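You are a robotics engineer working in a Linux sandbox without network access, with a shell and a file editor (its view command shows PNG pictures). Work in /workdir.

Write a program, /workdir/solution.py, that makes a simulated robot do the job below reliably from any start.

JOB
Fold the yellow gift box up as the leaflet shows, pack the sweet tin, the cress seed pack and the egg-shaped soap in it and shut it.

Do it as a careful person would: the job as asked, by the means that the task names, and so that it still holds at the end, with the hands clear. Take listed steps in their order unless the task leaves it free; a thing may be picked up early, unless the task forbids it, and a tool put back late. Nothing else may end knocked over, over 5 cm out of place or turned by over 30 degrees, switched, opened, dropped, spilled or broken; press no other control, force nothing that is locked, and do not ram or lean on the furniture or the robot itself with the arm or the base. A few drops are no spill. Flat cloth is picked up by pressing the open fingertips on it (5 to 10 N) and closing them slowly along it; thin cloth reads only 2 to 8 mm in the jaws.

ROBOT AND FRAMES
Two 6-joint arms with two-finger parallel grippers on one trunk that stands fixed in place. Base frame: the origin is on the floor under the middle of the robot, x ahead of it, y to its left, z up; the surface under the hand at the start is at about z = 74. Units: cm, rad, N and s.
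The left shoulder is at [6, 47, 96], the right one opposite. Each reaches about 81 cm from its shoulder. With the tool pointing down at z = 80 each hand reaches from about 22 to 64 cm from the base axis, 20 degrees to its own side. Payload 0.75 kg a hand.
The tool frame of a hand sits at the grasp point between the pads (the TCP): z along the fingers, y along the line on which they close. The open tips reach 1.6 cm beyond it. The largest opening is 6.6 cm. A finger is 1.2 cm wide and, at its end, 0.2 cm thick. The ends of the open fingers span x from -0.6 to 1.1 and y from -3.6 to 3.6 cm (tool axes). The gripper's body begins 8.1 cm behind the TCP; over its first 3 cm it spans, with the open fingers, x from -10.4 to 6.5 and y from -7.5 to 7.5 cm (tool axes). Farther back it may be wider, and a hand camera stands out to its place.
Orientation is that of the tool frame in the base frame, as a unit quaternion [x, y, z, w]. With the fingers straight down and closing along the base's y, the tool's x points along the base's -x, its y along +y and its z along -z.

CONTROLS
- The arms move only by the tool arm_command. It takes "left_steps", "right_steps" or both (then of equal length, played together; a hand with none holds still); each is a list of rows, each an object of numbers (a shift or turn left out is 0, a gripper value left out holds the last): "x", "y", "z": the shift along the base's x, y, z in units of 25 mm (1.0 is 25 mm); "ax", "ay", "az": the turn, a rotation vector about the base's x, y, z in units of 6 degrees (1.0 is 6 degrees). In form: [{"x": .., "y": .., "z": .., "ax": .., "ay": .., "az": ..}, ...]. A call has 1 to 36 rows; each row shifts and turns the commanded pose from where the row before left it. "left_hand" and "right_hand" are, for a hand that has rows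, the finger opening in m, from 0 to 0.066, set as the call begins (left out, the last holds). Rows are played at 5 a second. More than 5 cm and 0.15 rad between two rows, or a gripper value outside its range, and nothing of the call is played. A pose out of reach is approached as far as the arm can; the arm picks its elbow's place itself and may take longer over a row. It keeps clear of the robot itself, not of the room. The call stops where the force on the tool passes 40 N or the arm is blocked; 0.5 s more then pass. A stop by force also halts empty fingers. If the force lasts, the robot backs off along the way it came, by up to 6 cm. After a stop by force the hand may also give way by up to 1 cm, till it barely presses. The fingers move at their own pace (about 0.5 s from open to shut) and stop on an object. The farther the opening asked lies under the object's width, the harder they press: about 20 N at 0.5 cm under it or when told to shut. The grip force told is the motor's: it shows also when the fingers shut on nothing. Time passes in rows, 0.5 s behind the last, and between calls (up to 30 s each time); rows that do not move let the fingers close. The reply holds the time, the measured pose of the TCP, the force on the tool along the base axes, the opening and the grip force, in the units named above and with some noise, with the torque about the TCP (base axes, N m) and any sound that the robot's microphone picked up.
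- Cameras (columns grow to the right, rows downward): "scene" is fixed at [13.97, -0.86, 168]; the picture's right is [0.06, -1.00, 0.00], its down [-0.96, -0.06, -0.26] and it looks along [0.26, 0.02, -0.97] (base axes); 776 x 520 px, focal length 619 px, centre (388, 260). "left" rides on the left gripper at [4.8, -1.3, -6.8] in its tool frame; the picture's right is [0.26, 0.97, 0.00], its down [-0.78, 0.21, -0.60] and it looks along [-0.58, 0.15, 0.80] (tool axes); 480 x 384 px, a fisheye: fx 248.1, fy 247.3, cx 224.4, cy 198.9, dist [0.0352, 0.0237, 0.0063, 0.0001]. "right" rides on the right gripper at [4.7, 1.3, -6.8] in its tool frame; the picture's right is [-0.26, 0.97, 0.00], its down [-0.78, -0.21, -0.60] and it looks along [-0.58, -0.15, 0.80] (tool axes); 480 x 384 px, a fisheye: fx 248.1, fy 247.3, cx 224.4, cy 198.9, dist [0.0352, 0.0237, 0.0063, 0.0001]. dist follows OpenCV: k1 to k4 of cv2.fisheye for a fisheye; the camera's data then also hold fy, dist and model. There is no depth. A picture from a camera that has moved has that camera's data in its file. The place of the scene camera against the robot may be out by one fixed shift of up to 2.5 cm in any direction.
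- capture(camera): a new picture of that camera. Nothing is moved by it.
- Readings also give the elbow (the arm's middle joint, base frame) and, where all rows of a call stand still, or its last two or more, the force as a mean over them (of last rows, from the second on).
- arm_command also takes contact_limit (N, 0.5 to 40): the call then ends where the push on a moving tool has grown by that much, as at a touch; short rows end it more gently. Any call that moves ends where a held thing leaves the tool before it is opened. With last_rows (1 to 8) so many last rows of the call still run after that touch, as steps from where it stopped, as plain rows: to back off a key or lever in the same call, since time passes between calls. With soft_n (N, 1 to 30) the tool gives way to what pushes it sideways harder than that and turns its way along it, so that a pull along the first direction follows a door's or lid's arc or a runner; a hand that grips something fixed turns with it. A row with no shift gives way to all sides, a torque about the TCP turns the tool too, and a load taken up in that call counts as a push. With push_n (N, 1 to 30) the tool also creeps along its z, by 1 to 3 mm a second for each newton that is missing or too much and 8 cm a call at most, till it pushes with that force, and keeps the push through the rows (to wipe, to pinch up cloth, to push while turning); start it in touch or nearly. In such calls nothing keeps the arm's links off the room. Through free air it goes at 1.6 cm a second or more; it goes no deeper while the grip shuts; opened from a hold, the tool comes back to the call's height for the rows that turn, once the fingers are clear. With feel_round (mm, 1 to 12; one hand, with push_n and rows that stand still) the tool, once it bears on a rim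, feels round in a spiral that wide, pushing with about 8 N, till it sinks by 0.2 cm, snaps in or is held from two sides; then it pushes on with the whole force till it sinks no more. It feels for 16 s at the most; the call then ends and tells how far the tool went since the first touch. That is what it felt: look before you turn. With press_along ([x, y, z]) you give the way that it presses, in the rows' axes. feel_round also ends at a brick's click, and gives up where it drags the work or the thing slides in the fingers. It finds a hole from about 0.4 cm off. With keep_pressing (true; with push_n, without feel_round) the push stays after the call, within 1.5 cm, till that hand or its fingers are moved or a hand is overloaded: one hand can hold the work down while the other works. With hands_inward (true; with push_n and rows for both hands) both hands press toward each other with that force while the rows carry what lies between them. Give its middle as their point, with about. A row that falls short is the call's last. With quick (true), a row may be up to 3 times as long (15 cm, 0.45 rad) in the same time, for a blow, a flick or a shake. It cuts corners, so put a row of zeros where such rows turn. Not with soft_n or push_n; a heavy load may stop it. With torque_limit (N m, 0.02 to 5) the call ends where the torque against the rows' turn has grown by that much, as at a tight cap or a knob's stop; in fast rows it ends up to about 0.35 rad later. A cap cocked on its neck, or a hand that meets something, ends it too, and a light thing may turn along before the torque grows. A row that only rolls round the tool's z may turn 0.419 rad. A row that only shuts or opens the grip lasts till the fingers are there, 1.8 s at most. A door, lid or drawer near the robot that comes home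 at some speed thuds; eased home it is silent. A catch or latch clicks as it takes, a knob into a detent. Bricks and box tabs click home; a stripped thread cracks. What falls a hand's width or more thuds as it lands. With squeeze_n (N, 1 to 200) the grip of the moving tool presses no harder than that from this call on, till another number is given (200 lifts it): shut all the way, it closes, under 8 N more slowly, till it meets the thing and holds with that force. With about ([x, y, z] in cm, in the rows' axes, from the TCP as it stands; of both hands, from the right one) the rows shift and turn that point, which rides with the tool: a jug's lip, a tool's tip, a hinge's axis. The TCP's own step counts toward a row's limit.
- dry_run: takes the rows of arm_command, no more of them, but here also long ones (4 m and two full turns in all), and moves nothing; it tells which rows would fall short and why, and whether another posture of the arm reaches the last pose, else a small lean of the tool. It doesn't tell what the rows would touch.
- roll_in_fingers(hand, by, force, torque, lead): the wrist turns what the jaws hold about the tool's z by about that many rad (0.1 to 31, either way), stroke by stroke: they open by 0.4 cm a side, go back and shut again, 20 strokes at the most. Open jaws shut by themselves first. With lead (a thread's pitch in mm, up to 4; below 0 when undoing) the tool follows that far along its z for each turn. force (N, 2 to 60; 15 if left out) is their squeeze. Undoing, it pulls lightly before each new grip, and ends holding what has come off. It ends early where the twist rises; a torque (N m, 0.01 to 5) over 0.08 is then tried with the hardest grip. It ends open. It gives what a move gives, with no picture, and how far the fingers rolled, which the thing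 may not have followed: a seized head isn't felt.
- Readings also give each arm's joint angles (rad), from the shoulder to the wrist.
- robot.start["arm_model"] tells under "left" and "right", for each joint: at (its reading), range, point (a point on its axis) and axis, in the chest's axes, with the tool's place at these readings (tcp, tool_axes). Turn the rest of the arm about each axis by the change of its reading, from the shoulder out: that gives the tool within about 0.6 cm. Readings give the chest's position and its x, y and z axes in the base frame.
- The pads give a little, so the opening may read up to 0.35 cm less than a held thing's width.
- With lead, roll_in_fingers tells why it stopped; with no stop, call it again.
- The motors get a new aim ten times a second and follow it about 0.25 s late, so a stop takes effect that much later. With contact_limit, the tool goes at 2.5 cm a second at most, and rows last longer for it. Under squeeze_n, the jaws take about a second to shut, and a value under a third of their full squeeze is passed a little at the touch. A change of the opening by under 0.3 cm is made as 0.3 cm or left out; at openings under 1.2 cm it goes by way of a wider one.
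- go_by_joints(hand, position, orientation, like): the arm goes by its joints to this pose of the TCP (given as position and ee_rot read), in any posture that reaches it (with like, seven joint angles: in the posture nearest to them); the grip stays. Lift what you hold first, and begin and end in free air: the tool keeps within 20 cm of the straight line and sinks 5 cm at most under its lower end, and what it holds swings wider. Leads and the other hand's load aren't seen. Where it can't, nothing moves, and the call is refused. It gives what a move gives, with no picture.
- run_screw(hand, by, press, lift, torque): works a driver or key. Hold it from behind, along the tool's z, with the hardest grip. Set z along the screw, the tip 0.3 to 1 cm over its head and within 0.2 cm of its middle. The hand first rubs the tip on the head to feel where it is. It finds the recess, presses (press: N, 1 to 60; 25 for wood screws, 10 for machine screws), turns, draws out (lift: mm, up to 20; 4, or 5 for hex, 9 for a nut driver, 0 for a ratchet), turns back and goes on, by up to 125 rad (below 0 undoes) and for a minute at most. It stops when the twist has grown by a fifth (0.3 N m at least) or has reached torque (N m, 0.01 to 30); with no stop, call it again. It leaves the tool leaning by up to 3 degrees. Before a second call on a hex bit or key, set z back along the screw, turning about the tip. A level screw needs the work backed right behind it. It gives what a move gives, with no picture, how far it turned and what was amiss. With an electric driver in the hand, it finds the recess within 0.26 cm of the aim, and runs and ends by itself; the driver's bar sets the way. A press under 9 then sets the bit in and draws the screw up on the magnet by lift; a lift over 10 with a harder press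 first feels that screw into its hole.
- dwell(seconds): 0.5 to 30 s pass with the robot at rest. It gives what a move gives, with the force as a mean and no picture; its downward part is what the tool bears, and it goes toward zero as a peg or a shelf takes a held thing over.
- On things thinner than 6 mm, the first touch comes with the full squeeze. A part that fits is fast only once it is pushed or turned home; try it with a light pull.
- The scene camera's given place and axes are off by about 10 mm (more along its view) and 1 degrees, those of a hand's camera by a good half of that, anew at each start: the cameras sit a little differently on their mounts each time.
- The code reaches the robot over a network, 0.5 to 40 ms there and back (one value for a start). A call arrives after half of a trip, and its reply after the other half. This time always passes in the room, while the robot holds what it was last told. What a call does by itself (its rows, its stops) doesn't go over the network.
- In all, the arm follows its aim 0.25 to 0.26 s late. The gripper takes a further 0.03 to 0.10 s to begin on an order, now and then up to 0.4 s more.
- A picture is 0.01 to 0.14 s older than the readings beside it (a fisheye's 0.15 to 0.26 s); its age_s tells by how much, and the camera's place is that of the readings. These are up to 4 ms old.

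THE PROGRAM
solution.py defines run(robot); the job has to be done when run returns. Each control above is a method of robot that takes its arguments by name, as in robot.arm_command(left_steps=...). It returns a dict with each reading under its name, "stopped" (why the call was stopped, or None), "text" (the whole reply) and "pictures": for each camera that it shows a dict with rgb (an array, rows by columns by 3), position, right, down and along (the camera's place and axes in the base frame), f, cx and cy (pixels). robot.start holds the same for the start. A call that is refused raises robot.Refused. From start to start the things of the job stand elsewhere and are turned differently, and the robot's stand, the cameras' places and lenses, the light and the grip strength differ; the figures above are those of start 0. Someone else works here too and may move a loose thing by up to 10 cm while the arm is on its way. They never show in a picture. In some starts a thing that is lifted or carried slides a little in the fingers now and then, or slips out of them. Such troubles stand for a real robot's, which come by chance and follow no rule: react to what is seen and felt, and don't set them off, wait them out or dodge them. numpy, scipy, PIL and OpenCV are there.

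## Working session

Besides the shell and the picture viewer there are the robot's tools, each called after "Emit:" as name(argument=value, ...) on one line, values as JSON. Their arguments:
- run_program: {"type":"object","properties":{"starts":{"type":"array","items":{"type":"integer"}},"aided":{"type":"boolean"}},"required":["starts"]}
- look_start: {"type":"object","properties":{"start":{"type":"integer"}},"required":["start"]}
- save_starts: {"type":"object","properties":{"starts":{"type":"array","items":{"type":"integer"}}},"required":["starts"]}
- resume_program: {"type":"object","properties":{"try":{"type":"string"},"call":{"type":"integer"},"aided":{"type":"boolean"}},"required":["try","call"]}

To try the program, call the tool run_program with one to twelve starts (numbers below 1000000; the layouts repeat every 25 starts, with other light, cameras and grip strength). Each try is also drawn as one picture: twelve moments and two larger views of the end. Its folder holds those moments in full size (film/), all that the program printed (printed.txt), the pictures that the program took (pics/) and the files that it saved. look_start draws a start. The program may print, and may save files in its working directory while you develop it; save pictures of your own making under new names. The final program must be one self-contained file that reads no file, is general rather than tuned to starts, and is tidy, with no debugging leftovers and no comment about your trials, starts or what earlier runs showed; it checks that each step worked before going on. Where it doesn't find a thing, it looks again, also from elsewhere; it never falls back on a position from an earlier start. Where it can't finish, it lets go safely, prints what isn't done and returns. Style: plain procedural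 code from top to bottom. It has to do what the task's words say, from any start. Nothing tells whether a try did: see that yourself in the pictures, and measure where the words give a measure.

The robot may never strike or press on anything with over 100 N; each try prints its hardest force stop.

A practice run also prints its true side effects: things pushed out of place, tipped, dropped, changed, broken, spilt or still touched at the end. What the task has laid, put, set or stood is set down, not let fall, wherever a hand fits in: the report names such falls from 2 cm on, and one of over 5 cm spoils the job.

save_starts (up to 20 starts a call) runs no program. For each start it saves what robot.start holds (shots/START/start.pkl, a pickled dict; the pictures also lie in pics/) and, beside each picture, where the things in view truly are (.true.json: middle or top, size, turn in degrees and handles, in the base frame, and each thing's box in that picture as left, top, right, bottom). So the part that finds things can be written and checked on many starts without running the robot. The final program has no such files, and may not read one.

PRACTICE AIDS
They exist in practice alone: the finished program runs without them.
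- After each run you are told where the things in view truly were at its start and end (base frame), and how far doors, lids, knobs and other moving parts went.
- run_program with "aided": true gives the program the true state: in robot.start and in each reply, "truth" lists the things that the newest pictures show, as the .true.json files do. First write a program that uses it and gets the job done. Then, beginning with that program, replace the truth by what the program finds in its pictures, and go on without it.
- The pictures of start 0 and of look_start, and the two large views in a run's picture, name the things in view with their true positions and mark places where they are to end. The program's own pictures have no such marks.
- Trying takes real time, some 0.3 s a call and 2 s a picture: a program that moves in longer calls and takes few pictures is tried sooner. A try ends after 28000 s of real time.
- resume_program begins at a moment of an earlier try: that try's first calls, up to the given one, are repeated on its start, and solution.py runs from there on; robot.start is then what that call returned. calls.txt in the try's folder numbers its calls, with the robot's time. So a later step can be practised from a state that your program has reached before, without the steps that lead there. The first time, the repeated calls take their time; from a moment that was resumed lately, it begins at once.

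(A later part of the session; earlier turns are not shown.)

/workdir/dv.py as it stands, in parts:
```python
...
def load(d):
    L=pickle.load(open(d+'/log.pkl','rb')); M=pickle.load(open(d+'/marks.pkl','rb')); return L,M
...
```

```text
truly, at the start (base frame, cm): yellow gift box middle [36.1, -10.5, 74.1], turned -76.0 degrees; sweet tin middle [33.4, 15.4, 74.9], turned -123.0 degrees; yellow gift box inside top [36.5, -10.4, 74.2], turned -76.0 degrees; cress seed pack middle [45.2, 14.4, 74.9], turned -173.0 degrees; egg-shaped soap middle [48.3, -29.2, 74.9], turned -86.0 degrees; yellow gift box left inner wall middle [32.2, 5.8, 74.1], turned to -0.0 degrees (shut 90.0, open 0.0); yellow gift box left wall top middle [32.8, 3.1, 74.1], turned to -0.0 degrees (shut 90.0, open 0.0); yellow gift box left outer wall middle [33.5, 0.4, 74.1], turned to -0.0 degrees (shut 90.0, open 0.0); yellow gift box left back ear middle [41.0, 1.5, 74.1], turned to 0.0 degrees (shut 90.0, open 0.0); yellow gift box left front ear middle [26.3, -2.0, 74.1], turned to -0.0 degrees (shut 90.0, open 0.0); yellow gift box left lid wing middle [48.9, 2.5, 74.1], turned to 0.0 degrees (shut 90.0, open 0.0); yellow gift box back wall middle [43.6, -8.7, 74.1], turned to -0.0 degrees (shut 90.0, open 0.0); yellow gift box front wall middle [28.7, -12.3, 74.1], turned to 0.0 degrees (shut 90.0, open 0.0); yellow gift box right front ear middle [31.3, -22.5, 74.1], turned to -0.0 degrees (shut 90.0, open 0.0); yellow gift box right outer wall middle [38.8, -21.4, 74.1], turned to -0.0 degrees (shut 90.0, open 0.0); yellow gift box lid middle [51.0, -6.9, 74.1], turned to -0.0 degrees (shut 90.0, open 0.0)
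truly, at the end (base frame, cm): yellow gift box inside top [38.0, 6.5, 74.2], turned -95.0 degrees; yellow gift box left wall top middle [38.4, 14.9, 79.3], turned to 93.2 degrees (shut 90.0, open 0.0); yellow gift box left outer wall middle [38.5, 15.1, 76.7], turned to 89.5 degrees (shut 90.0, open 0.0); yellow gift box left lid wing middle [38.3, 14.2, 77.2], turned to 90.5 degrees (shut 90.0, open 0.0); yellow gift box left inner wall middle [38.4, 14.6, 76.7], turned to 86.0 degrees (shut 90.0, open 0.0); yellow gift box lid middle [37.6, 6.5, 79.1], turned to 91.0 degrees (shut 90.0, open 0.0); yellow gift box front wall middle [32.5, 7.0, 76.7], turned to 89.1 degrees (shut 90.0, open 0.0); yellow gift box tuck flap middle [32.7, 7.0, 76.6], turned to 88.6 degrees (shut 90.0, open 0.0); yellow gift box back wall middle [42.7, 6.1, 76.7], turned to 91.4 degrees (shut 90.0, open 0.0)
truly, parts that move: yellow gift box left inner wall turns from 90 (shut) to 0 (open) degrees: -0 at the start, -0 to 110.1 on the way, 86 at the end; yellow gift box left wall top turns from 90 (shut) to 0 (open) degrees: -0 at the start, -0 to 103.6 on the way, 93.2 at the end; yellow gift box left outer wall turns from 90 (shut) to 0 (open) degrees: -0 at the start, -0 to 90.5 on the way, 89.5 at the end; yellow gift box left back ear turns from 90 (shut) to 0 (open) degrees: 0 at the start, 0 to 172 on the way, 89.4 at the end; yellow gift box left front ear turns from 90 (shut) to 0 (open) degrees: -0 at the start, -72.7 to 172 on the way, 89.4 at the end; yellow gift box left lid wing turns from 90 (shut) to 0 (open) degrees: 0 at the start, 0 to 172 on the way, 90.5 at the end; yellow gift box back wall turns from 90 (shut) to 0 (open) degrees: -0 at the start, -0 to 94.2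 on the way, 91.4 at the end; yellow gift box front wall turns from 90 (shut) to 0 (open) degrees: 0 at the start, 0 to 165.1 on the way, 89.1 at the end

start 559: the program ran to its end; ended at 867 s after 462 calls; force stops 0; side effects: none; picture: runs/062_start559/film.png
truly, at the start (base frame, cm): yellow gift box middle [30.5, 6.6, 74.1], turned -111.0 degrees; sweet tin middle [34.5, 32.0, 74.9], turned -173.0 degrees; yellow gift box inside top [30.9, 6.5, 74.2], turned -111.0 degrees; cress seed pack middle [48.3, 27.0, 74.9], turned 29.0 degrees; egg-shaped soap middle [45.6, -19.0, 74.9], turned 93.0 degrees; yellow gift box right outer wall middle [26.4, -3.8, 74.1], turned to -0.0 degrees (shut 90.0, open 0.0); yellow gift box right wall top middle [25.4, -6.4, 74.1], turned to -0.0 degrees (shut 90.0, open 0.0); yellow gift box right back ear middle [33.7, -5.9, 74.1], turned to 0.0 degrees (shut 90.0, open 0.0); yellow gift box right inner wall middle [24.4, -9.0, 74.1], turned to -0.0 degrees (shut 90.0, open 0.0); yellow gift box left inner wall middle [36.7, 22.3, 74.1], turned to -0.0 degrees (shut 90.0, open 0.0); yellow gift box right front ear middle [19.7, -0.4, 74.1], turned to -0.0 degrees (shut 90.0, open 0.0); yellow gift box left wall top middle [35.7, 19.7, 74.1], turned to -0.0 degrees (shut 90.0, open 0.0); yellow gift box back wall middle [37.7, 3.8, 74.1], turned to -0.0 degrees (shut 90.0, open 0.0); yellow gift box right lid wing middle [41.4, -8.0, 74.1], turned to 0.0 degrees (shut 90.0, open 0.0); yellow gift box front wall middle [23.4, 9.4, 74.1], turned to 0.0 degrees (shut 90.0, open 0.0); yellow gift box left outer wall middle [34.6, 17.1, 74.1], turned to -0.0 degrees (shut 90.0, open 0.0)
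truly, at the end (base frame, cm): yellow gift box inside top [37.6, 7.0, 74.2], turned -95.0 degrees; yellow gift box left wall top middle [37.9, 15.4, 79.3], turned to 88.0 degrees (shut 90.0, open 0.0); yellow gift box left outer wall middle [37.9, 15.6, 76.7], turned to 89.5 degrees (shut 90.0, open 0.0); yellow gift box left inner wall middle [37.8, 15.1, 76.8], turned to 91.2 degrees (shut 90.0, open 0.0); yellow gift box lid middle [37.2, 7.1, 79.1], turned to 90.7 degrees (shut 90.0, open 0.0); yellow gift box front wall middle [32.0, 7.5, 76.7], turned to 89.1 degrees (shut 90.0, open 0.0); yellow gift box tuck flap middle [32.2, 7.5, 76.7], turned to 88.9 degrees (shut 90.0, open 0.0); yellow gift box back wall middle [42.2, 6.6, 76.7], turned to 91.3 degrees (shut 90.0, open 0.0)
truly, parts that move: yellow gift box right outer wall turns from 90 (shut) to 0 (open) degrees: -0 at the start, -0 to 90.5 on the way, 89.5 at the end; yellow gift box right wall top turns from 90 (shut) to 0 (open) degrees: -0 at the start, -0 to 103.6 on the way, 91.2 at the end; yellow gift box right back ear turns from 90 (shut) to 0 (open) degrees: 0 at the start, -7.5 to 172 on the way, 89.4 at the end; yellow gift box right inner wall turns from 90 (shut) to 0 (open) degrees: -0 at the start, -0 to 105.8 on the way, 88 at the end; yellow gift box left inner wall turns from 90 (shut) to 0 (open) degrees: -0 at the start, -0 to 106.3 on the way, 91.2 at the end; yellow gift box right front ear turns from 90 (shut) to 0 (open) degrees: -0 at the start, -72.2 to 172 on the way, 89.4 at the end; yellow gift box left wall top turns from 90 (shut) to 0 (open) degrees: -0 at the start, -0 to 103.8 on the way, 88 at the end; yellow gift box back wall turns from 90 (shut) to 0 (open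) degrees: -0 at the start, -0 to 92.6 on the way, 91.3 at the end

start 661: the program ran to its end; ended at 863 s after 464 calls; force stops 0; side effects: none; picture: runs/062_start661/film.png
truly, at the start (base frame, cm): yellow gift box middle [36.7, 4.0, 74.1], turned -99.0 degrees; sweet tin middle [34.6, 25.3, 75.1], turned -84.0 degrees; yellow gift box inside top [37.1, 3.9, 74.2], turned -99.0 degrees; cress seed pack middle [55.3, 23.4, 74.9], turned 135.0 degrees; egg-shaped soap middle [52.3, -29.9, 74.9], turned -110.0 degrees; yellow gift box right wall top middle [34.6, -9.9, 74.1], turned to -0.0 degrees (shut 90.0, open 0.0); yellow gift box right outer wall middle [35.0, -7.1, 74.1], turned to -0.0 degrees (shut 90.0, open 0.0); yellow gift box right inner wall middle [34.2, -12.6, 74.1], turned to -0.0 degrees (shut 90.0, open 0.0); yellow gift box right front ear middle [27.7, -5.3, 74.1], turned to -0.0 degrees (shut 90.0, open 0.0); yellow gift box right back ear middle [42.6, -7.5, 74.1], turned to 0.0 degrees (shut 90.0, open 0.0); yellow gift box front wall middle [29.1, 5.2, 74.1], turned to 0.0 degrees (shut 90.0, open 0.0); yellow gift box back wall middle [44.3, 2.9, 74.1], turned to -0.0 degrees (shut 90.0, open 0.0); yellow gift box right lid wing middle [50.5, -7.8, 74.1], turned to 0.0 degrees (shut 90.0, open 0.0); yellow gift box left inner wall middle [39.2, 20.6, 74.1], turned to -0.0 degrees (shut 90.0, open 0.0); yellow gift box lid middle [51.8, 1.7, 74.1], turned to -0.0 degrees (shut 90.0, open 0.0); yellow gift box left wall top middle [38.8, 17.9, 74.1], turned to -0.0 degrees (shut 90.0, open 0.0)
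truly, at the end (base frame, cm): yellow gift box middle [36.9, 7.9, 74.1], turned -93.0 degrees; yellow gift box inside top [37.3, 7.9, 74.2], turned -93.0 degrees; yellow gift box left wall top middle [37.4, 16.3, 79.3], turned to 95.1 degrees (shut 90.0, open 0.0); yellow gift box left outer wall middle [37.5, 16.5, 76.7], turned to 89.5 degrees (shut 90.0, open 0.0); yellow gift box left lid wing middle [37.3, 15.6, 77.2], turned to 90.4 degrees (shut 90.0, open 0.0); yellow gift box left inner wall middle [37.4, 16.0, 76.7], turned to 84.0 degrees (shut 90.0, open 0.0); yellow gift box lid middle [36.9, 7.9, 79.1], turned to 90.6 degrees (shut 90.0, open 0.0); yellow gift box front wall middle [31.8, 8.2, 76.7], turned to 89.0 degrees (shut 90.0, open 0.0); yellow gift box tuck flap middle [32.0, 8.2, 76.6], turned to 88.9 degrees (shut 90.0, open 0.0); yellow gift box back wall middle [42.0, 7.6, 76.7], turned to 91.4 degrees (shut 90.0, open 0.0)
truly, parts that move: yellow gift box right wall top turns from 90 (shut) to 0 (open) degrees: -0 at the start, -0 to 103.4 on the way, 91.7 at the end; yellow gift box right outer wall turns from 90 (shut) to 0 (open) degrees: -0 at the start, -0 to 90.5 on the way, 89.5 at the end; yellow gift box right inner wall turns from 90 (shut) to 0 (open) degrees: -0 at the start, -0 to 106.9 on the way, 87.5 at the end; yellow gift box right front ear turns from 90 (shut) to 0 (open) degrees: -0 at the start, -71.1 to 172 on the way, 89.4 at the end; yellow gift box right back ear turns from 90 (shut) to 0 (open) degrees: 0 at the start, -7 to 172 on the way, 89.4 at the end; yellow gift box front wall turns from 90 (shut) to 0 (open) degrees: 0 at the start, 0 to 164.9 on the way, 89 at the end; yellow gift box back wall turns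 from 90 (shut) to 0 (open) degrees: -0 at the start, -0.1 to 91.5 on the way, 91.4 at the end; yellow gift box right lid wing turns from 90 (shut) to 0 (open) degrees: 0 at the start, 0 to 172 on the way, 90.7 at the end

start 762: the program ran to its end; ended at 826 s after 451 calls; force stops 0; side effects: none; picture: runs/062_start762/film.png
truly, at the start (base frame, cm): yellow gift box middle [40.3, -17.2, 74.1], turned -116.0 degrees; sweet tin middle [58.7, 6.4, 74.9], turned 65.0 degrees; yellow gift box inside top [40.7, -17.4, 74.2], turned -116.0 degrees; cress seed pack middle [37.9, 9.3, 74.9], turned 91.0 degrees; egg-shaped soap middle [58.5, -33.7, 75.1], turned -28.0 degrees; yellow gift box right outer wall middle [35.3, -27.2, 74.1], turned to 0.0 degrees (shut 90.0, open 0.0); yellow gift box right front ear middle [28.9, -23.3, 74.1], turned to 0.0 degrees (shut 90.0, open 0.0); yellow gift box right wall top middle [34.1, -29.8, 74.1], turned to -0.0 degrees (shut 90.0, open 0.0); yellow gift box right inner wall middle [32.9, -32.2, 74.1], turned to -0.0 degrees (shut 90.0, open 0.0); yellow gift box front wall middle [33.4, -13.8, 74.1], turned to 0.0 degrees (shut 90.0, open 0.0); yellow gift box right back ear middle [42.4, -30.0, 74.1], turned to 0.0 degrees (shut 90.0, open 0.0); yellow gift box back wall middle [47.2, -20.6, 74.1], turned to -0.0 degrees (shut 90.0, open 0.0); yellow gift box left front ear middle [38.2, -4.4, 74.1], turned to -0.0 degrees (shut 90.0, open 0.0); yellow gift box right lid wing middle [49.9, -32.7, 74.1], turned to 0.0 degrees (shut 90.0, open 0.0); yellow gift box left inner wall middle [47.7, -2.1, 74.1], turned to -0.0 degrees (shut 90.0, open 0.0); yellow gift box left wall top middle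 [46.5, -4.6, 74.1], turned to -0.0 degrees (shut 90.0, open 0.0)
truly, at the end (base frame, cm): yellow gift box middle [37.3, 6.8, 74.1], turned -95.0 degrees; yellow gift box inside top [37.7, 6.7, 74.2], turned -95.0 degrees; yellow gift box left wall top middle [38.1, 15.1, 79.3], turned to 94.3 degrees (shut 90.0, open 0.0); yellow gift box left outer wall middle [38.1, 15.3, 76.7], turned to 89.5 degrees (shut 90.0, open 0.0); yellow gift box left lid wing middle [37.9, 14.5, 77.2], turned to 90.4 degrees (shut 90.0, open 0.0); yellow gift box left inner wall middle [38.1, 14.8, 76.7], turned to 84.8 degrees (shut 90.0, open 0.0); yellow gift box lid middle [37.3, 6.8, 79.1], turned to 90.9 degrees (shut 90.0, open 0.0); yellow gift box front wall middle [32.2, 7.2, 76.7], turned to 89.1 degrees (shut 90.0, open 0.0); yellow gift box tuck flap middle [32.4, 7.2, 76.6], turned to 88.6 degrees (shut 90.0, open 0.0); yellow gift box back wall middle [42.3, 6.3, 76.7], turned to 91.3 degrees (shut 90.0, open 0.0)
truly, parts that move: yellow gift box right outer wall turns from 90 (shut) to 0 (open) degrees: 0 at the start, 0 to 90.5 on the way, 89.5 at the end; yellow gift box right front ear turns from 90 (shut) to 0 (open) degrees: 0 at the start, -59.2 to 172 on the way, 89.4 at the end; yellow gift box right wall top turns from 90 (shut) to 0 (open) degrees: -0 at the start, -0 to 103.5 on the way, 90.2 at the end; yellow gift box right inner wall turns from 90 (shut) to 0 (open) degrees: -0 at the start, -0 to 106.6 on the way, 89 at the end; yellow gift box front wall turns from 90 (shut) to 0 (open) degrees: 0 at the start, 0 to 160.9 on the way, 89.1 at the end; yellow gift box right back ear turns from 90 (shut) to 0 (open) degrees: 0 at the start, -6.5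 to 172 on the way, 89.5 at the end; yellow gift box back wall turns from 90 (shut) to 0 (open) degrees: -0 at the start, -0 to 92.8 on the way, 91.3 at the end; yellow gift box left front ear turns from 90 (shut) to 0 (open) degrees: -0 at the start, -59.2 to 172 on the way, 89.4 at the end

start 864: the program ran to its end; ended at 859 s after 461 calls; force stops 0; side effects: none; picture: runs/062_start864/film.png
truly, at the start (base frame, cm): yellow gift box middle [34.0, -13.4, 74.1], turned -58.0 degrees; sweet tin middle [51.6, 8.5, 74.9], turned 92.0 degrees; yellow gift box inside top [34.3, -13.2, 74.2], turned -58.0 degrees; cress seed pack middle [31.9, 8.6, 74.9], turned 88.0 degrees; egg-shaped soap middle [52.0, -30.4, 74.9], turned 117.0 degrees; yellow gift box right inner wall middle [42.8, -27.7, 74.1], turned to -0.0 degrees (shut 90.0, open 0.0); yellow gift box right wall top middle [41.3, -25.4, 74.1], turned to -0.0 degrees (shut 90.0, open 0.0); yellow gift box right outer wall middle [39.8, -23.0, 74.1], turned to -0.0 degrees (shut 90.0, open 0.0); yellow gift box right back ear middle [45.9, -18.5, 74.1], turned to 0.0 degrees (shut 90.0, open 0.0); yellow gift box right front ear middle [33.1, -26.3, 74.1], turned to -0.0 degrees (shut 90.0, open 0.0); yellow gift box right lid wing middle [52.2, -13.6, 74.1], turned to 0.0 degrees (shut 90.0, open 0.0); yellow gift box left inner wall middle [25.2, 0.9, 74.1], turned to -0.0 degrees (shut 90.0, open 0.0); yellow gift box left wall top middle [26.6, -1.5, 74.1], turned to -0.0 degrees (shut 90.0, open 0.0); yellow gift box left back ear middle [34.9, -0.5, 74.1], turned to 0.0 degrees (shut 90.0, open 0.0); yellow gift box left outer wall middle [28.1, -3.9, 74.1], turned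 to -0.0 degrees (shut 90.0, open 0.0); yellow gift box left lid wing middle [42.1, 2.9, 74.1], turned to 0.0 degrees (shut 90.0, open 0.0)
truly, at the end (base frame, cm): yellow gift box inside top [37.7, 7.3, 74.2], turned -94.0 degrees; yellow gift box left wall top middle [37.9, 15.7, 79.3], turned to 88.1 degrees (shut 90.0, open 0.0); yellow gift box left outer wall middle [37.9, 15.9, 76.7], turned to 89.5 degrees (shut 90.0, open 0.0); yellow gift box left inner wall middle [37.9, 15.4, 76.8], turned to 91.1 degrees (shut 90.0, open 0.0); yellow gift box lid middle [37.3, 7.4, 79.1], turned to 90.6 degrees (shut 90.0, open 0.0); yellow gift box front wall middle [32.2, 7.7, 76.7], turned to 89.0 degrees (shut 90.0, open 0.0); yellow gift box tuck flap middle [32.4, 7.7, 76.6], turned to 88.9 degrees (shut 90.0, open 0.0); yellow gift box back wall middle [42.3, 7.0, 76.7], turned to 91.4 degrees (shut 90.0, open 0.0)
truly, parts that move: yellow gift box right inner wall turns from 90 (shut) to 0 (open) degrees: -0 at the start, -0 to 105.8 on the way, 88 at the end; yellow gift box right wall top turns from 90 (shut) to 0 (open) degrees: -0 at the start, -0 to 103.6 on the way, 91.2 at the end; yellow gift box right outer wall turns from 90 (shut) to 0 (open) degrees: -0 at the start, -0 to 90.5 on the way, 89.5 at the end; yellow gift box right back ear turns from 90 (shut) to 0 (open) degrees: 0 at the start, -6 to 172 on the way, 89.4 at the end; yellow gift box right front ear turns from 90 (shut) to 0 (open) degrees: -0 at the start, -43.4 to 172 on the way, 89.4 at the end; yellow gift box right lid wing turns from 90 (shut) to 0 (open) degrees: 0 at the start, 0 to 172 on the way, 92.3 at the end; yellow gift box left inner wall turns from 90 (shut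) to 0 (open) degrees: -0 at the start, -0 to 105.6 on the way, 91.1 at the end; yellow gift box left wall top turns from 90 (shut) to 0 (open) degrees: -0 at the start, -0 to 103.6 on the way, 88.1 at the end

start 966: the program ran to its end; ended at 836 s after 448 calls; force stops 0; side effects: none; picture: runs/062_start966/film.png
truly, at the start (base frame, cm): yellow gift box middle [38.3, -4.8, 74.1], turned -121.0 degrees; sweet tin middle [46.3, 26.2, 74.9], turned 82.0 degrees; yellow gift box inside top [38.6, -5.0, 74.2], turned -121.0 degrees; cress seed pack middle [31.5, 26.0, 74.9], turned 138.0 degrees; egg-shaped soap middle [56.5, -33.1, 74.9], turned -118.0 degrees; yellow gift box left front ear middle [37.3, 8.2, 74.1], turned to -0.0 degrees (shut 90.0, open 0.0); yellow gift box left inner wall middle [47.0, 9.6, 74.1], turned to -0.0 degrees (shut 90.0, open 0.0); yellow gift box left wall top middle [45.5, 7.2, 74.1], turned to -0.0 degrees (shut 90.0, open 0.0); yellow gift box left outer wall middle [44.1, 4.8, 74.1], turned to -0.0 degrees (shut 90.0, open 0.0); yellow gift box right back ear middle [39.2, -17.7, 74.1], turned to 0.0 degrees (shut 90.0, open 0.0); yellow gift box right outer wall middle [32.5, -14.3, 74.1], turned to -0.0 degrees (shut 90.0, open 0.0); yellow gift box right wall top middle [31.0, -16.8, 74.1], turned to -0.0 degrees (shut 90.0, open 0.0); yellow gift box right inner wall middle [29.6, -19.1, 74.1], turned to -0.0 degrees (shut 90.0, open 0.0); yellow gift box right lid wing middle [46.5, -21.0, 74.1], turned to 0.0 degrees (shut 90.0, open 0.0); yellow gift box back wall middle [44.9, -8.8, 74.1], turned to -0.0 degrees (shut 90.0, open 0.0); yellow gift box front wall middle [31.7, -0.8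, 74.1], turned to 0.0 degrees (shut 90.0, open 0.0)
truly, at the end (base frame, cm): yellow gift box inside top [38.3, 7.4, 74.2], turned -95.0 degrees; yellow gift box left wall top middle [38.6, 15.8, 79.3], turned to 87.3 degrees (shut 90.0, open 0.0); yellow gift box left outer wall middle [38.6, 16.0, 76.7], turned to 89.5 degrees (shut 90.0, open 0.0); yellow gift box left inner wall middle [38.6, 15.5, 76.8], turned to 91.9 degrees (shut 90.0, open 0.0); yellow gift box lid middle [37.9, 7.4, 79.1], turned to 90.9 degrees (shut 90.0, open 0.0); yellow gift box front wall middle [32.8, 7.8, 76.7], turned to 89.2 degrees (shut 90.0, open 0.0); yellow gift box tuck flap middle [33.0, 7.8, 76.6], turned to 88.7 degrees (shut 90.0, open 0.0); yellow gift box back wall middle [43.0, 7.0, 76.7], turned to 91.3 degrees (shut 90.0, open 0.0)
truly, parts that move: yellow gift box left front ear turns from 90 (shut) to 0 (open) degrees: -0 at the start, -48.7 to 172 on the way, 89.4 at the end; yellow gift box left inner wall turns from 90 (shut) to 0 (open) degrees: -0 at the start, -0 to 106.4 on the way, 91.9 at the end; yellow gift box left wall top turns from 90 (shut) to 0 (open) degrees: -0 at the start, -0 to 103.5 on the way, 87.3 at the end; yellow gift box left outer wall turns from 90 (shut) to 0 (open) degrees: -0 at the start, -0 to 90.5 on the way, 89.5 at the end; yellow gift box right back ear turns from 90 (shut) to 0 (open) degrees: 0 at the start, -6.2 to 172 on the way, 89.4 at the end; yellow gift box right outer wall turns from 90 (shut) to 0 (open) degrees: -0 at the start, -0 to 90.5 on the way, 89.5 at the end; yellow gift box right wall top turns from 90 (shut) to 0 (open) degrees: -0 at the start, -0 to 103.6 on the way, 89.7 at the end; yellow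 gift box right inner wall turns from 90 (shut) to 0 (open) degrees: -0 at the start, -0 to 105.3 on the way, 89.5 at the end

start 1067: the program ran to its end; ended at 846 s after 452 calls; force stops 0; side effects: none; picture: runs/062_start1067/film.png
truly, at the start (base frame, cm): yellow gift box middle [36.4, -0.5, 74.1], turned -85.0 degrees; sweet tin middle [39.4, 26.7, 74.9], turned -29.0 degrees; yellow gift box inside top [36.8, -0.5, 74.2], turned -85.0 degrees; cress seed pack middle [31.3, 20.9, 74.9], turned 175.0 degrees; egg-shaped soap middle [64.7, -22.3, 74.9], turned 48.0 degrees; yellow gift box right outer wall middle [37.4, -11.7, 74.1], turned to -0.0 degrees (shut 90.0, open 0.0); yellow gift box right front ear middle [29.8, -11.7, 74.1], turned to -0.0 degrees (shut 90.0, open 0.0); yellow gift box right wall top middle [37.6, -14.5, 74.1], turned to -0.0 degrees (shut 90.0, open 0.0); yellow gift box left inner wall middle [34.9, 16.2, 74.1], turned to -0.0 degrees (shut 90.0, open 0.0); yellow gift box left wall top middle [35.1, 13.5, 74.1], turned to -0.0 degrees (shut 90.0, open 0.0); yellow gift box right inner wall middle [37.9, -17.2, 74.1], turned to -0.0 degrees (shut 90.0, open 0.0); yellow gift box left outer wall middle [35.4, 10.6, 74.1], turned to -0.0 degrees (shut 90.0, open 0.0); yellow gift box right back ear middle [44.8, -10.3, 74.1], turned to 0.0 degrees (shut 90.0, open 0.0); yellow gift box front wall middle [28.7, -1.2, 74.1], turned to 0.0 degrees (shut 90.0, open 0.0); yellow gift box left back ear middle [42.9, 10.7, 74.1], turned to 0.0 degrees (shut 90.0, open 0.0); yellow gift box left front ear middle [27.9, 9.3, 74.1], turned to -0.0 degrees (shut 90.0, open 0.0)
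truly, at the end (base frame, cm): yellow gift box middle [37.5, 7.6, 74.1], turned -94.0 degrees; yellow gift box inside top [37.9, 7.6, 74.2], turned -94.0 degrees; yellow gift box left wall top middle [38.1, 15.9, 79.3], turned to 87.8 degrees (shut 90.0, open 0.0); yellow gift box left outer wall middle [38.1, 16.2, 76.7], turned to 89.5 degrees (shut 90.0, open 0.0); yellow gift box left inner wall middle [38.0, 15.6, 76.8], turned to 91.4 degrees (shut 90.0, open 0.0); yellow gift box lid middle [37.5, 7.6, 79.1], turned to 90.5 degrees (shut 90.0, open 0.0); yellow gift box front wall middle [32.4, 7.9, 76.7], turned to 89.0 degrees (shut 90.0, open 0.0); yellow gift box tuck flap middle [32.6, 7.9, 76.7], turned to 89.0 degrees (shut 90.0, open 0.0); yellow gift box back wall middle [42.5, 7.2, 76.7], turned to 91.4 degrees (shut 90.0, open 0.0)
truly, parts that move: yellow gift box right outer wall turns from 90 (shut) to 0 (open) degrees: -0 at the start, -1.5 to 90.5 on the way, 89.5 at the end; yellow gift box right front ear turns from 90 (shut) to 0 (open) degrees: -0 at the start, -70.6 to 172 on the way, 89.4 at the end; yellow gift box right wall top turns from 90 (shut) to 0 (open) degrees: -0 at the start, -0 to 103 on the way, 95.3 at the end; yellow gift box left inner wall turns from 90 (shut) to 0 (open) degrees: -0 at the start, -0 to 107.5 on the way, 91.4 at the end; yellow gift box left wall top turns from 90 (shut) to 0 (open) degrees: -0 at the start, -0.1 to 103.5 on the way, 87.8 at the end; yellow gift box right inner wall turns from 90 (shut) to 0 (open) degrees: -0 at the start, -0 to 107.9 on the way, 83.9 at the end; yellow gift box left outer wall turns from 90 (shut) to 0 (open) degrees: -0 at the start, -0 to 90.5 on the way, 89.5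 at the end; yellow gift box right back ear turns from 90 (shut) to 0 (open) degrees: 0 at the start, -6.7 to 172 on the way, 89.4 at the end

start 1169: the program ran to its end; ended at 833 s after 462 calls; force stops 0; side effects: none; picture: runs/062_start1169/film.png
truly, at the start (base frame, cm): yellow gift box middle [38.5, -17.5, 74.1], turned -93.0 degrees; sweet tin middle [33.1, 10.4, 74.9], turned 36.0 degrees; yellow gift box inside top [38.9, -17.5, 74.2], turned -93.0 degrees; cress seed pack middle [48.2, 9.4, 74.9], turned 54.0 degrees; egg-shaped soap middle [54.1, -36.3, 74.9], turned 68.0 degrees; yellow gift box right inner wall middle [37.8, -34.2, 74.1], turned to -0.0 degrees (shut 90.0, open 0.0); yellow gift box right wall top middle [37.9, -31.5, 74.1], turned to -0.0 degrees (shut 90.0, open 0.0); yellow gift box right outer wall middle [38.0, -28.6, 74.1], turned to -0.0 degrees (shut 90.0, open 0.0); yellow gift box right front ear middle [30.5, -27.7, 74.1], turned to -0.0 degrees (shut 90.0, open 0.0); yellow gift box left inner wall middle [39.2, -0.7, 74.1], turned to -0.0 degrees (shut 90.0, open 0.0); yellow gift box left wall top middle [39.1, -3.4, 74.1], turned to -0.0 degrees (shut 90.0, open 0.0); yellow gift box right back ear middle [45.6, -28.3, 74.1], turned to 0.0 degrees (shut 90.0, open 0.0); yellow gift box left front ear middle [31.4, -6.6, 74.1], turned to -0.0 degrees (shut 90.0, open 0.0); yellow gift box left outer wall middle [39.0, -6.3, 74.1], turned to -0.0 degrees (shut 90.0, open 0.0); yellow gift box front wall middle [30.8, -17.1, 74.1], turned to 0.0 degrees (shut 90.0, open 0.0); yellow gift box left back ear middle [46.5, -7.2, 74.1], turned to 0.0 degrees (shut 90.0, open 0.0)
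truly, at the end (base frame, cm): yellow gift box inside top [38.2, 6.7, 74.2], turned -96.0 degrees; yellow gift box left wall top middle [38.7, 15.0, 79.3], turned to 94.6 degrees (shut 90.0, open 0.0); yellow gift box left outer wall middle [38.7, 15.3, 76.7], turned to 89.5 degrees (shut 90.0, open 0.0); yellow gift box left lid wing middle [38.5, 14.3, 77.2], turned to 94.0 degrees (shut 90.0, open 0.0); yellow gift box left inner wall middle [38.6, 14.7, 76.7], turned to 84.5 degrees (shut 90.0, open 0.0); yellow gift box lid middle [37.8, 6.7, 79.1], turned to 90.9 degrees (shut 90.0, open 0.0); yellow gift box front wall middle [32.7, 7.2, 76.7], turned to 89.1 degrees (shut 90.0, open 0.0); yellow gift box tuck flap middle [32.9, 7.2, 76.6], turned to 88.6 degrees (shut 90.0, open 0.0); yellow gift box back wall middle [42.8, 6.2, 76.7], turned to 91.3 degrees (shut 90.0, open 0.0)
truly, parts that move: yellow gift box right inner wall turns from 90 (shut) to 0 (open) degrees: -0 at the start, -0 to 108.5 on the way, 84.7 at the end; yellow gift box right wall top turns from 90 (shut) to 0 (open) degrees: -0 at the start, -0 to 103.5 on the way, 94.5 at the end; yellow gift box right outer wall turns from 90 (shut) to 0 (open) degrees: -0 at the start, -0 to 90.5 on the way, 89.5 at the end; yellow gift box right front ear turns from 90 (shut) to 0 (open) degrees: -0 at the start, -52.1 to 172 on the way, 89.4 at the end; yellow gift box left inner wall turns from 90 (shut) to 0 (open) degrees: -0 at the start, -0 to 106.4 on the way, 84.5 at the end; yellow gift box left wall top turns from 90 (shut) to 0 (open) degrees: -0 at the start, -0.1 to 103.3 on the way, 94.6 at the end; yellow gift box right back ear turns from 90 (shut) to 0 (open) degrees: 0 at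 the start, -6.2 to 172.1 on the way, 89.5 at the end; yellow gift box left front ear turns from 90 (shut) to 0 (open) degrees: -0 at the start, -52.1 to 172 on the way, 89.4 at the end

start 1270: the program ran to its end; ended at 851 s after 455 calls; force stops 0; side effects: none; picture: runs/062_start1270/film.png
truly, at the start (base frame, cm): yellow gift box middle [31.9, -8.5, 74.1], turned -87.0 degrees; sweet tin middle [30.1, 15.6, 74.9], turned -76.0 degrees; yellow gift box inside top [32.3, -8.5, 74.2], turned -87.0 degrees; cress seed pack middle [50.4, 20.2, 74.9], turned -14.0 degrees; egg-shaped soap middle [70.3, -24.7, 74.9], turned -143.0 degrees; yellow gift box right back ear middle [40.0, -18.7, 74.1], turned to 0.0 degrees (shut 90.0, open 0.0); yellow gift box right wall top middle [32.6, -22.5, 74.1], turned to -0.0 degrees (shut 90.0, open 0.0); yellow gift box right outer wall middle [32.5, -19.7, 74.1], turned to -0.0 degrees (shut 90.0, open 0.0); yellow gift box right inner wall middle [32.8, -25.3, 74.1], turned to -0.0 degrees (shut 90.0, open 0.0); yellow gift box right lid wing middle [47.8, -17.4, 74.1], turned to 0.0 degrees (shut 90.0, open 0.0); yellow gift box left inner wall middle [31.1, 8.2, 74.1], turned to -0.0 degrees (shut 90.0, open 0.0); yellow gift box left wall top middle [31.3, 5.5, 74.1], turned to -0.0 degrees (shut 90.0, open 0.0); yellow gift box back wall middle [39.6, -8.2, 74.1], turned to -0.0 degrees (shut 90.0, open 0.0); yellow gift box left outer wall middle [31.4, 2.6, 74.1], turned to -0.0 degrees (shut 90.0, open 0.0); yellow gift box left back ear middle [38.9, 2.4, 74.1], turned to 0.0 degrees (shut 90.0, open 0.0); yellow gift box right front ear middle [24.9, -19.4, 74.1], turned to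 -0.0 degrees (shut 90.0, open 0.0)
truly, at the end (base frame, cm): yellow gift box inside top [38.9, 6.7, 74.2], turned -96.0 degrees; yellow gift box left wall top middle [39.4, 15.1, 79.3], turned to 95.2 degrees (shut 90.0, open 0.0); yellow gift box left outer wall middle [39.4, 15.3, 76.7], turned to 89.5 degrees (shut 90.0, open 0.0); yellow gift box left lid wing middle [39.2, 14.4, 77.2], turned to 91.2 degrees (shut 90.0, open 0.0); yellow gift box left inner wall middle [39.3, 14.8, 76.7], turned to 84.0 degrees (shut 90.0, open 0.0); yellow gift box lid middle [38.5, 6.7, 79.1], turned to 90.6 degrees (shut 90.0, open 0.0); yellow gift box front wall middle [33.4, 7.2, 76.7], turned to 89.0 degrees (shut 90.0, open 0.0); yellow gift box tuck flap middle [33.6, 7.2, 76.7], turned to 89.0 degrees (shut 90.0, open 0.0); yellow gift box back wall middle [43.5, 6.2, 76.7], turned to 91.4 degrees (shut 90.0, open 0.0)
truly, parts that move: yellow gift box right back ear turns from 90 (shut) to 0 (open) degrees: 0 at the start, -6.4 to 172 on the way, 89.5 at the end; yellow gift box right wall top turns from 90 (shut) to 0 (open) degrees: -0 at the start, -0 to 103.1 on the way, 95.5 at the end; yellow gift box right outer wall turns from 90 (shut) to 0 (open) degrees: -0 at the start, -0 to 90.6 on the way, 89.5 at the end; yellow gift box right inner wall turns from 90 (shut) to 0 (open) degrees: -0 at the start, -0 to 108.6 on the way, 83.7 at the end; yellow gift box right lid wing turns from 90 (shut) to 0 (open) degrees: 0 at the start, 0 to 172 on the way, 92.4 at the end; yellow gift box left inner wall turns from 90 (shut) to 0 (open) degrees: -0 at the start, -0 to 106.6 on the way, 84 at the end; yellow gift box left wall top turns from 90 (shut) to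 0 (open) degrees: -0 at the start, -0 to 103.6 on the way, 95.2 at the end; yellow gift box back wall turns from 90 (shut) to 0 (open) degrees: -0 at the start, -0.1 to 92.9 on the way, 91.4 at the end
```

```bash
cd /workdir; wc -c runs/062_*/printed.txt | tail -13; ls runs/062_start150 runs/062_start150/film; ls runs/062_start150/pics | tail -32 | tr '\n' ' '; tail -3 runs/062_start150/calls.txt | cut -c1-250; grep -il "left the tool\|stopped" runs/062_*/calls.txt; ls *.png start0/pics | tr '\n' ' '
```

```text
0 runs/062_start1067/printed.txt
0 runs/062_start1169/printed.txt
0 runs/062_start1270/printed.txt
0 runs/062_start150/printed.txt
0 runs/062_start252/printed.txt
0 runs/062_start355/printed.txt
0 runs/062_start457/printed.txt
0 runs/062_start559/printed.txt
0 runs/062_start661/printed.txt
0 runs/062_start762/printed.txt
0 runs/062_start864/printed.txt
0 runs/062_start966/printed.txt
0 total
runs/062_start150:
calls.txt
film
film.png
pics
printed.txt
solution.py

runs/062_start150/film:
00_0s.png
01_113s.png
02_208s.png
03_333s.png
04_451s.png
05_551s.png
06_651s.png
07_693s.png
08_714s.png
09_729s.png
10_793s.png
11_875s.png
429_left.json 429_left.png 433_scene.json 433_scene.png 434_right.json 434_right.png 443_scene.json 443_scene.png 444_right.json 444_right.png 451_scene.json 451_scene.png 452_right.json 452_right.png 459_scene.json 459_scene.png 460_left.json 460_left.png 470_scene.json 470_scene.png 471_left.json 471_left.png 472_scene.json 472_scene.png 473_left.json 473_left.png 493_scene.json 493_scene.png 494_left.json 494_left.png 495_right.json 495_right.png 464 869.5 s arm_command
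465 871.0 s arm_command
466 875.4 s arm_command
start0/pics: 000_left.json 000_left.png 000_right.json 000_right.png 000_scene.json 000_scene.png ls: cannot access '*.png': No such file or directory
```

```bash
cd /workdir && cat > sheet.py <<'EOF'
import glob,sys,json,cv2,numpy as np
def crop(f,p,j=None):
    c=json.load(open(j or f[:-4]+'.json')); c=c.get('camera',c) if 'position' not in c else c
    d=np.array(p)-c['position']; x=c['cx']+c['f']*(d@c['right'])/(d@c['along']); y=c['cy']+c['f']*(d@c['down'])/(d@c['along'])
    im=cv2.imread(f); return cv2.resize(cv2.getRectSubPix(im,(170,130),(x,y)),(221,169),interpolation=cv2.INTER_CUBIC)
T=[]
for d in sorted(glob.glob(f'runs/0{sys.argv[1]}_*'),key=lambda d:int(d.split('start')[1])):
    S=sorted(glob.glob(d+'/pics/*_scene.png')); 
    t=np.hstack([crop(S[-8],(38,-3,76)),crop(sorted(glob.glob(d+'/film/*.png'))[-1],(38,7,79),S[-1][:-4]+'.json')])
    cv2.putText(t,d.split('start')[1],(4,16),0,.55,(0,0,255),2); T.append(t)
while len(T)%3: T.append(0*T[0])
cv2.imwrite(f'/tmp/sheet{sys.argv[1]}.png',np.vstack([np.hstack(T[i:i+3]) for i in range(0,len(T),3)]))
EOF
python sheet.py 62; python - <<'EOF'
import cv2,numpy as np,glob
im=cv2.imread('/workdir/runs/062_start150/film/11_875s.png'); print(im.shape); cv2.imwrite('/tmp/leaf.png',cv2.resize(im[:260],None,fx=1.8,fy=1.8,interpolation=cv2.INTER_CUBIC))
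EOF
ls /tmp/*leaf* /workdir/*/*leaf* 2>/dev/null
```

```text
(400, 640, 3)
/tmp/leaf.png
/workdir/pics/leaf.png
/workdir/pics/leaf2.png
```

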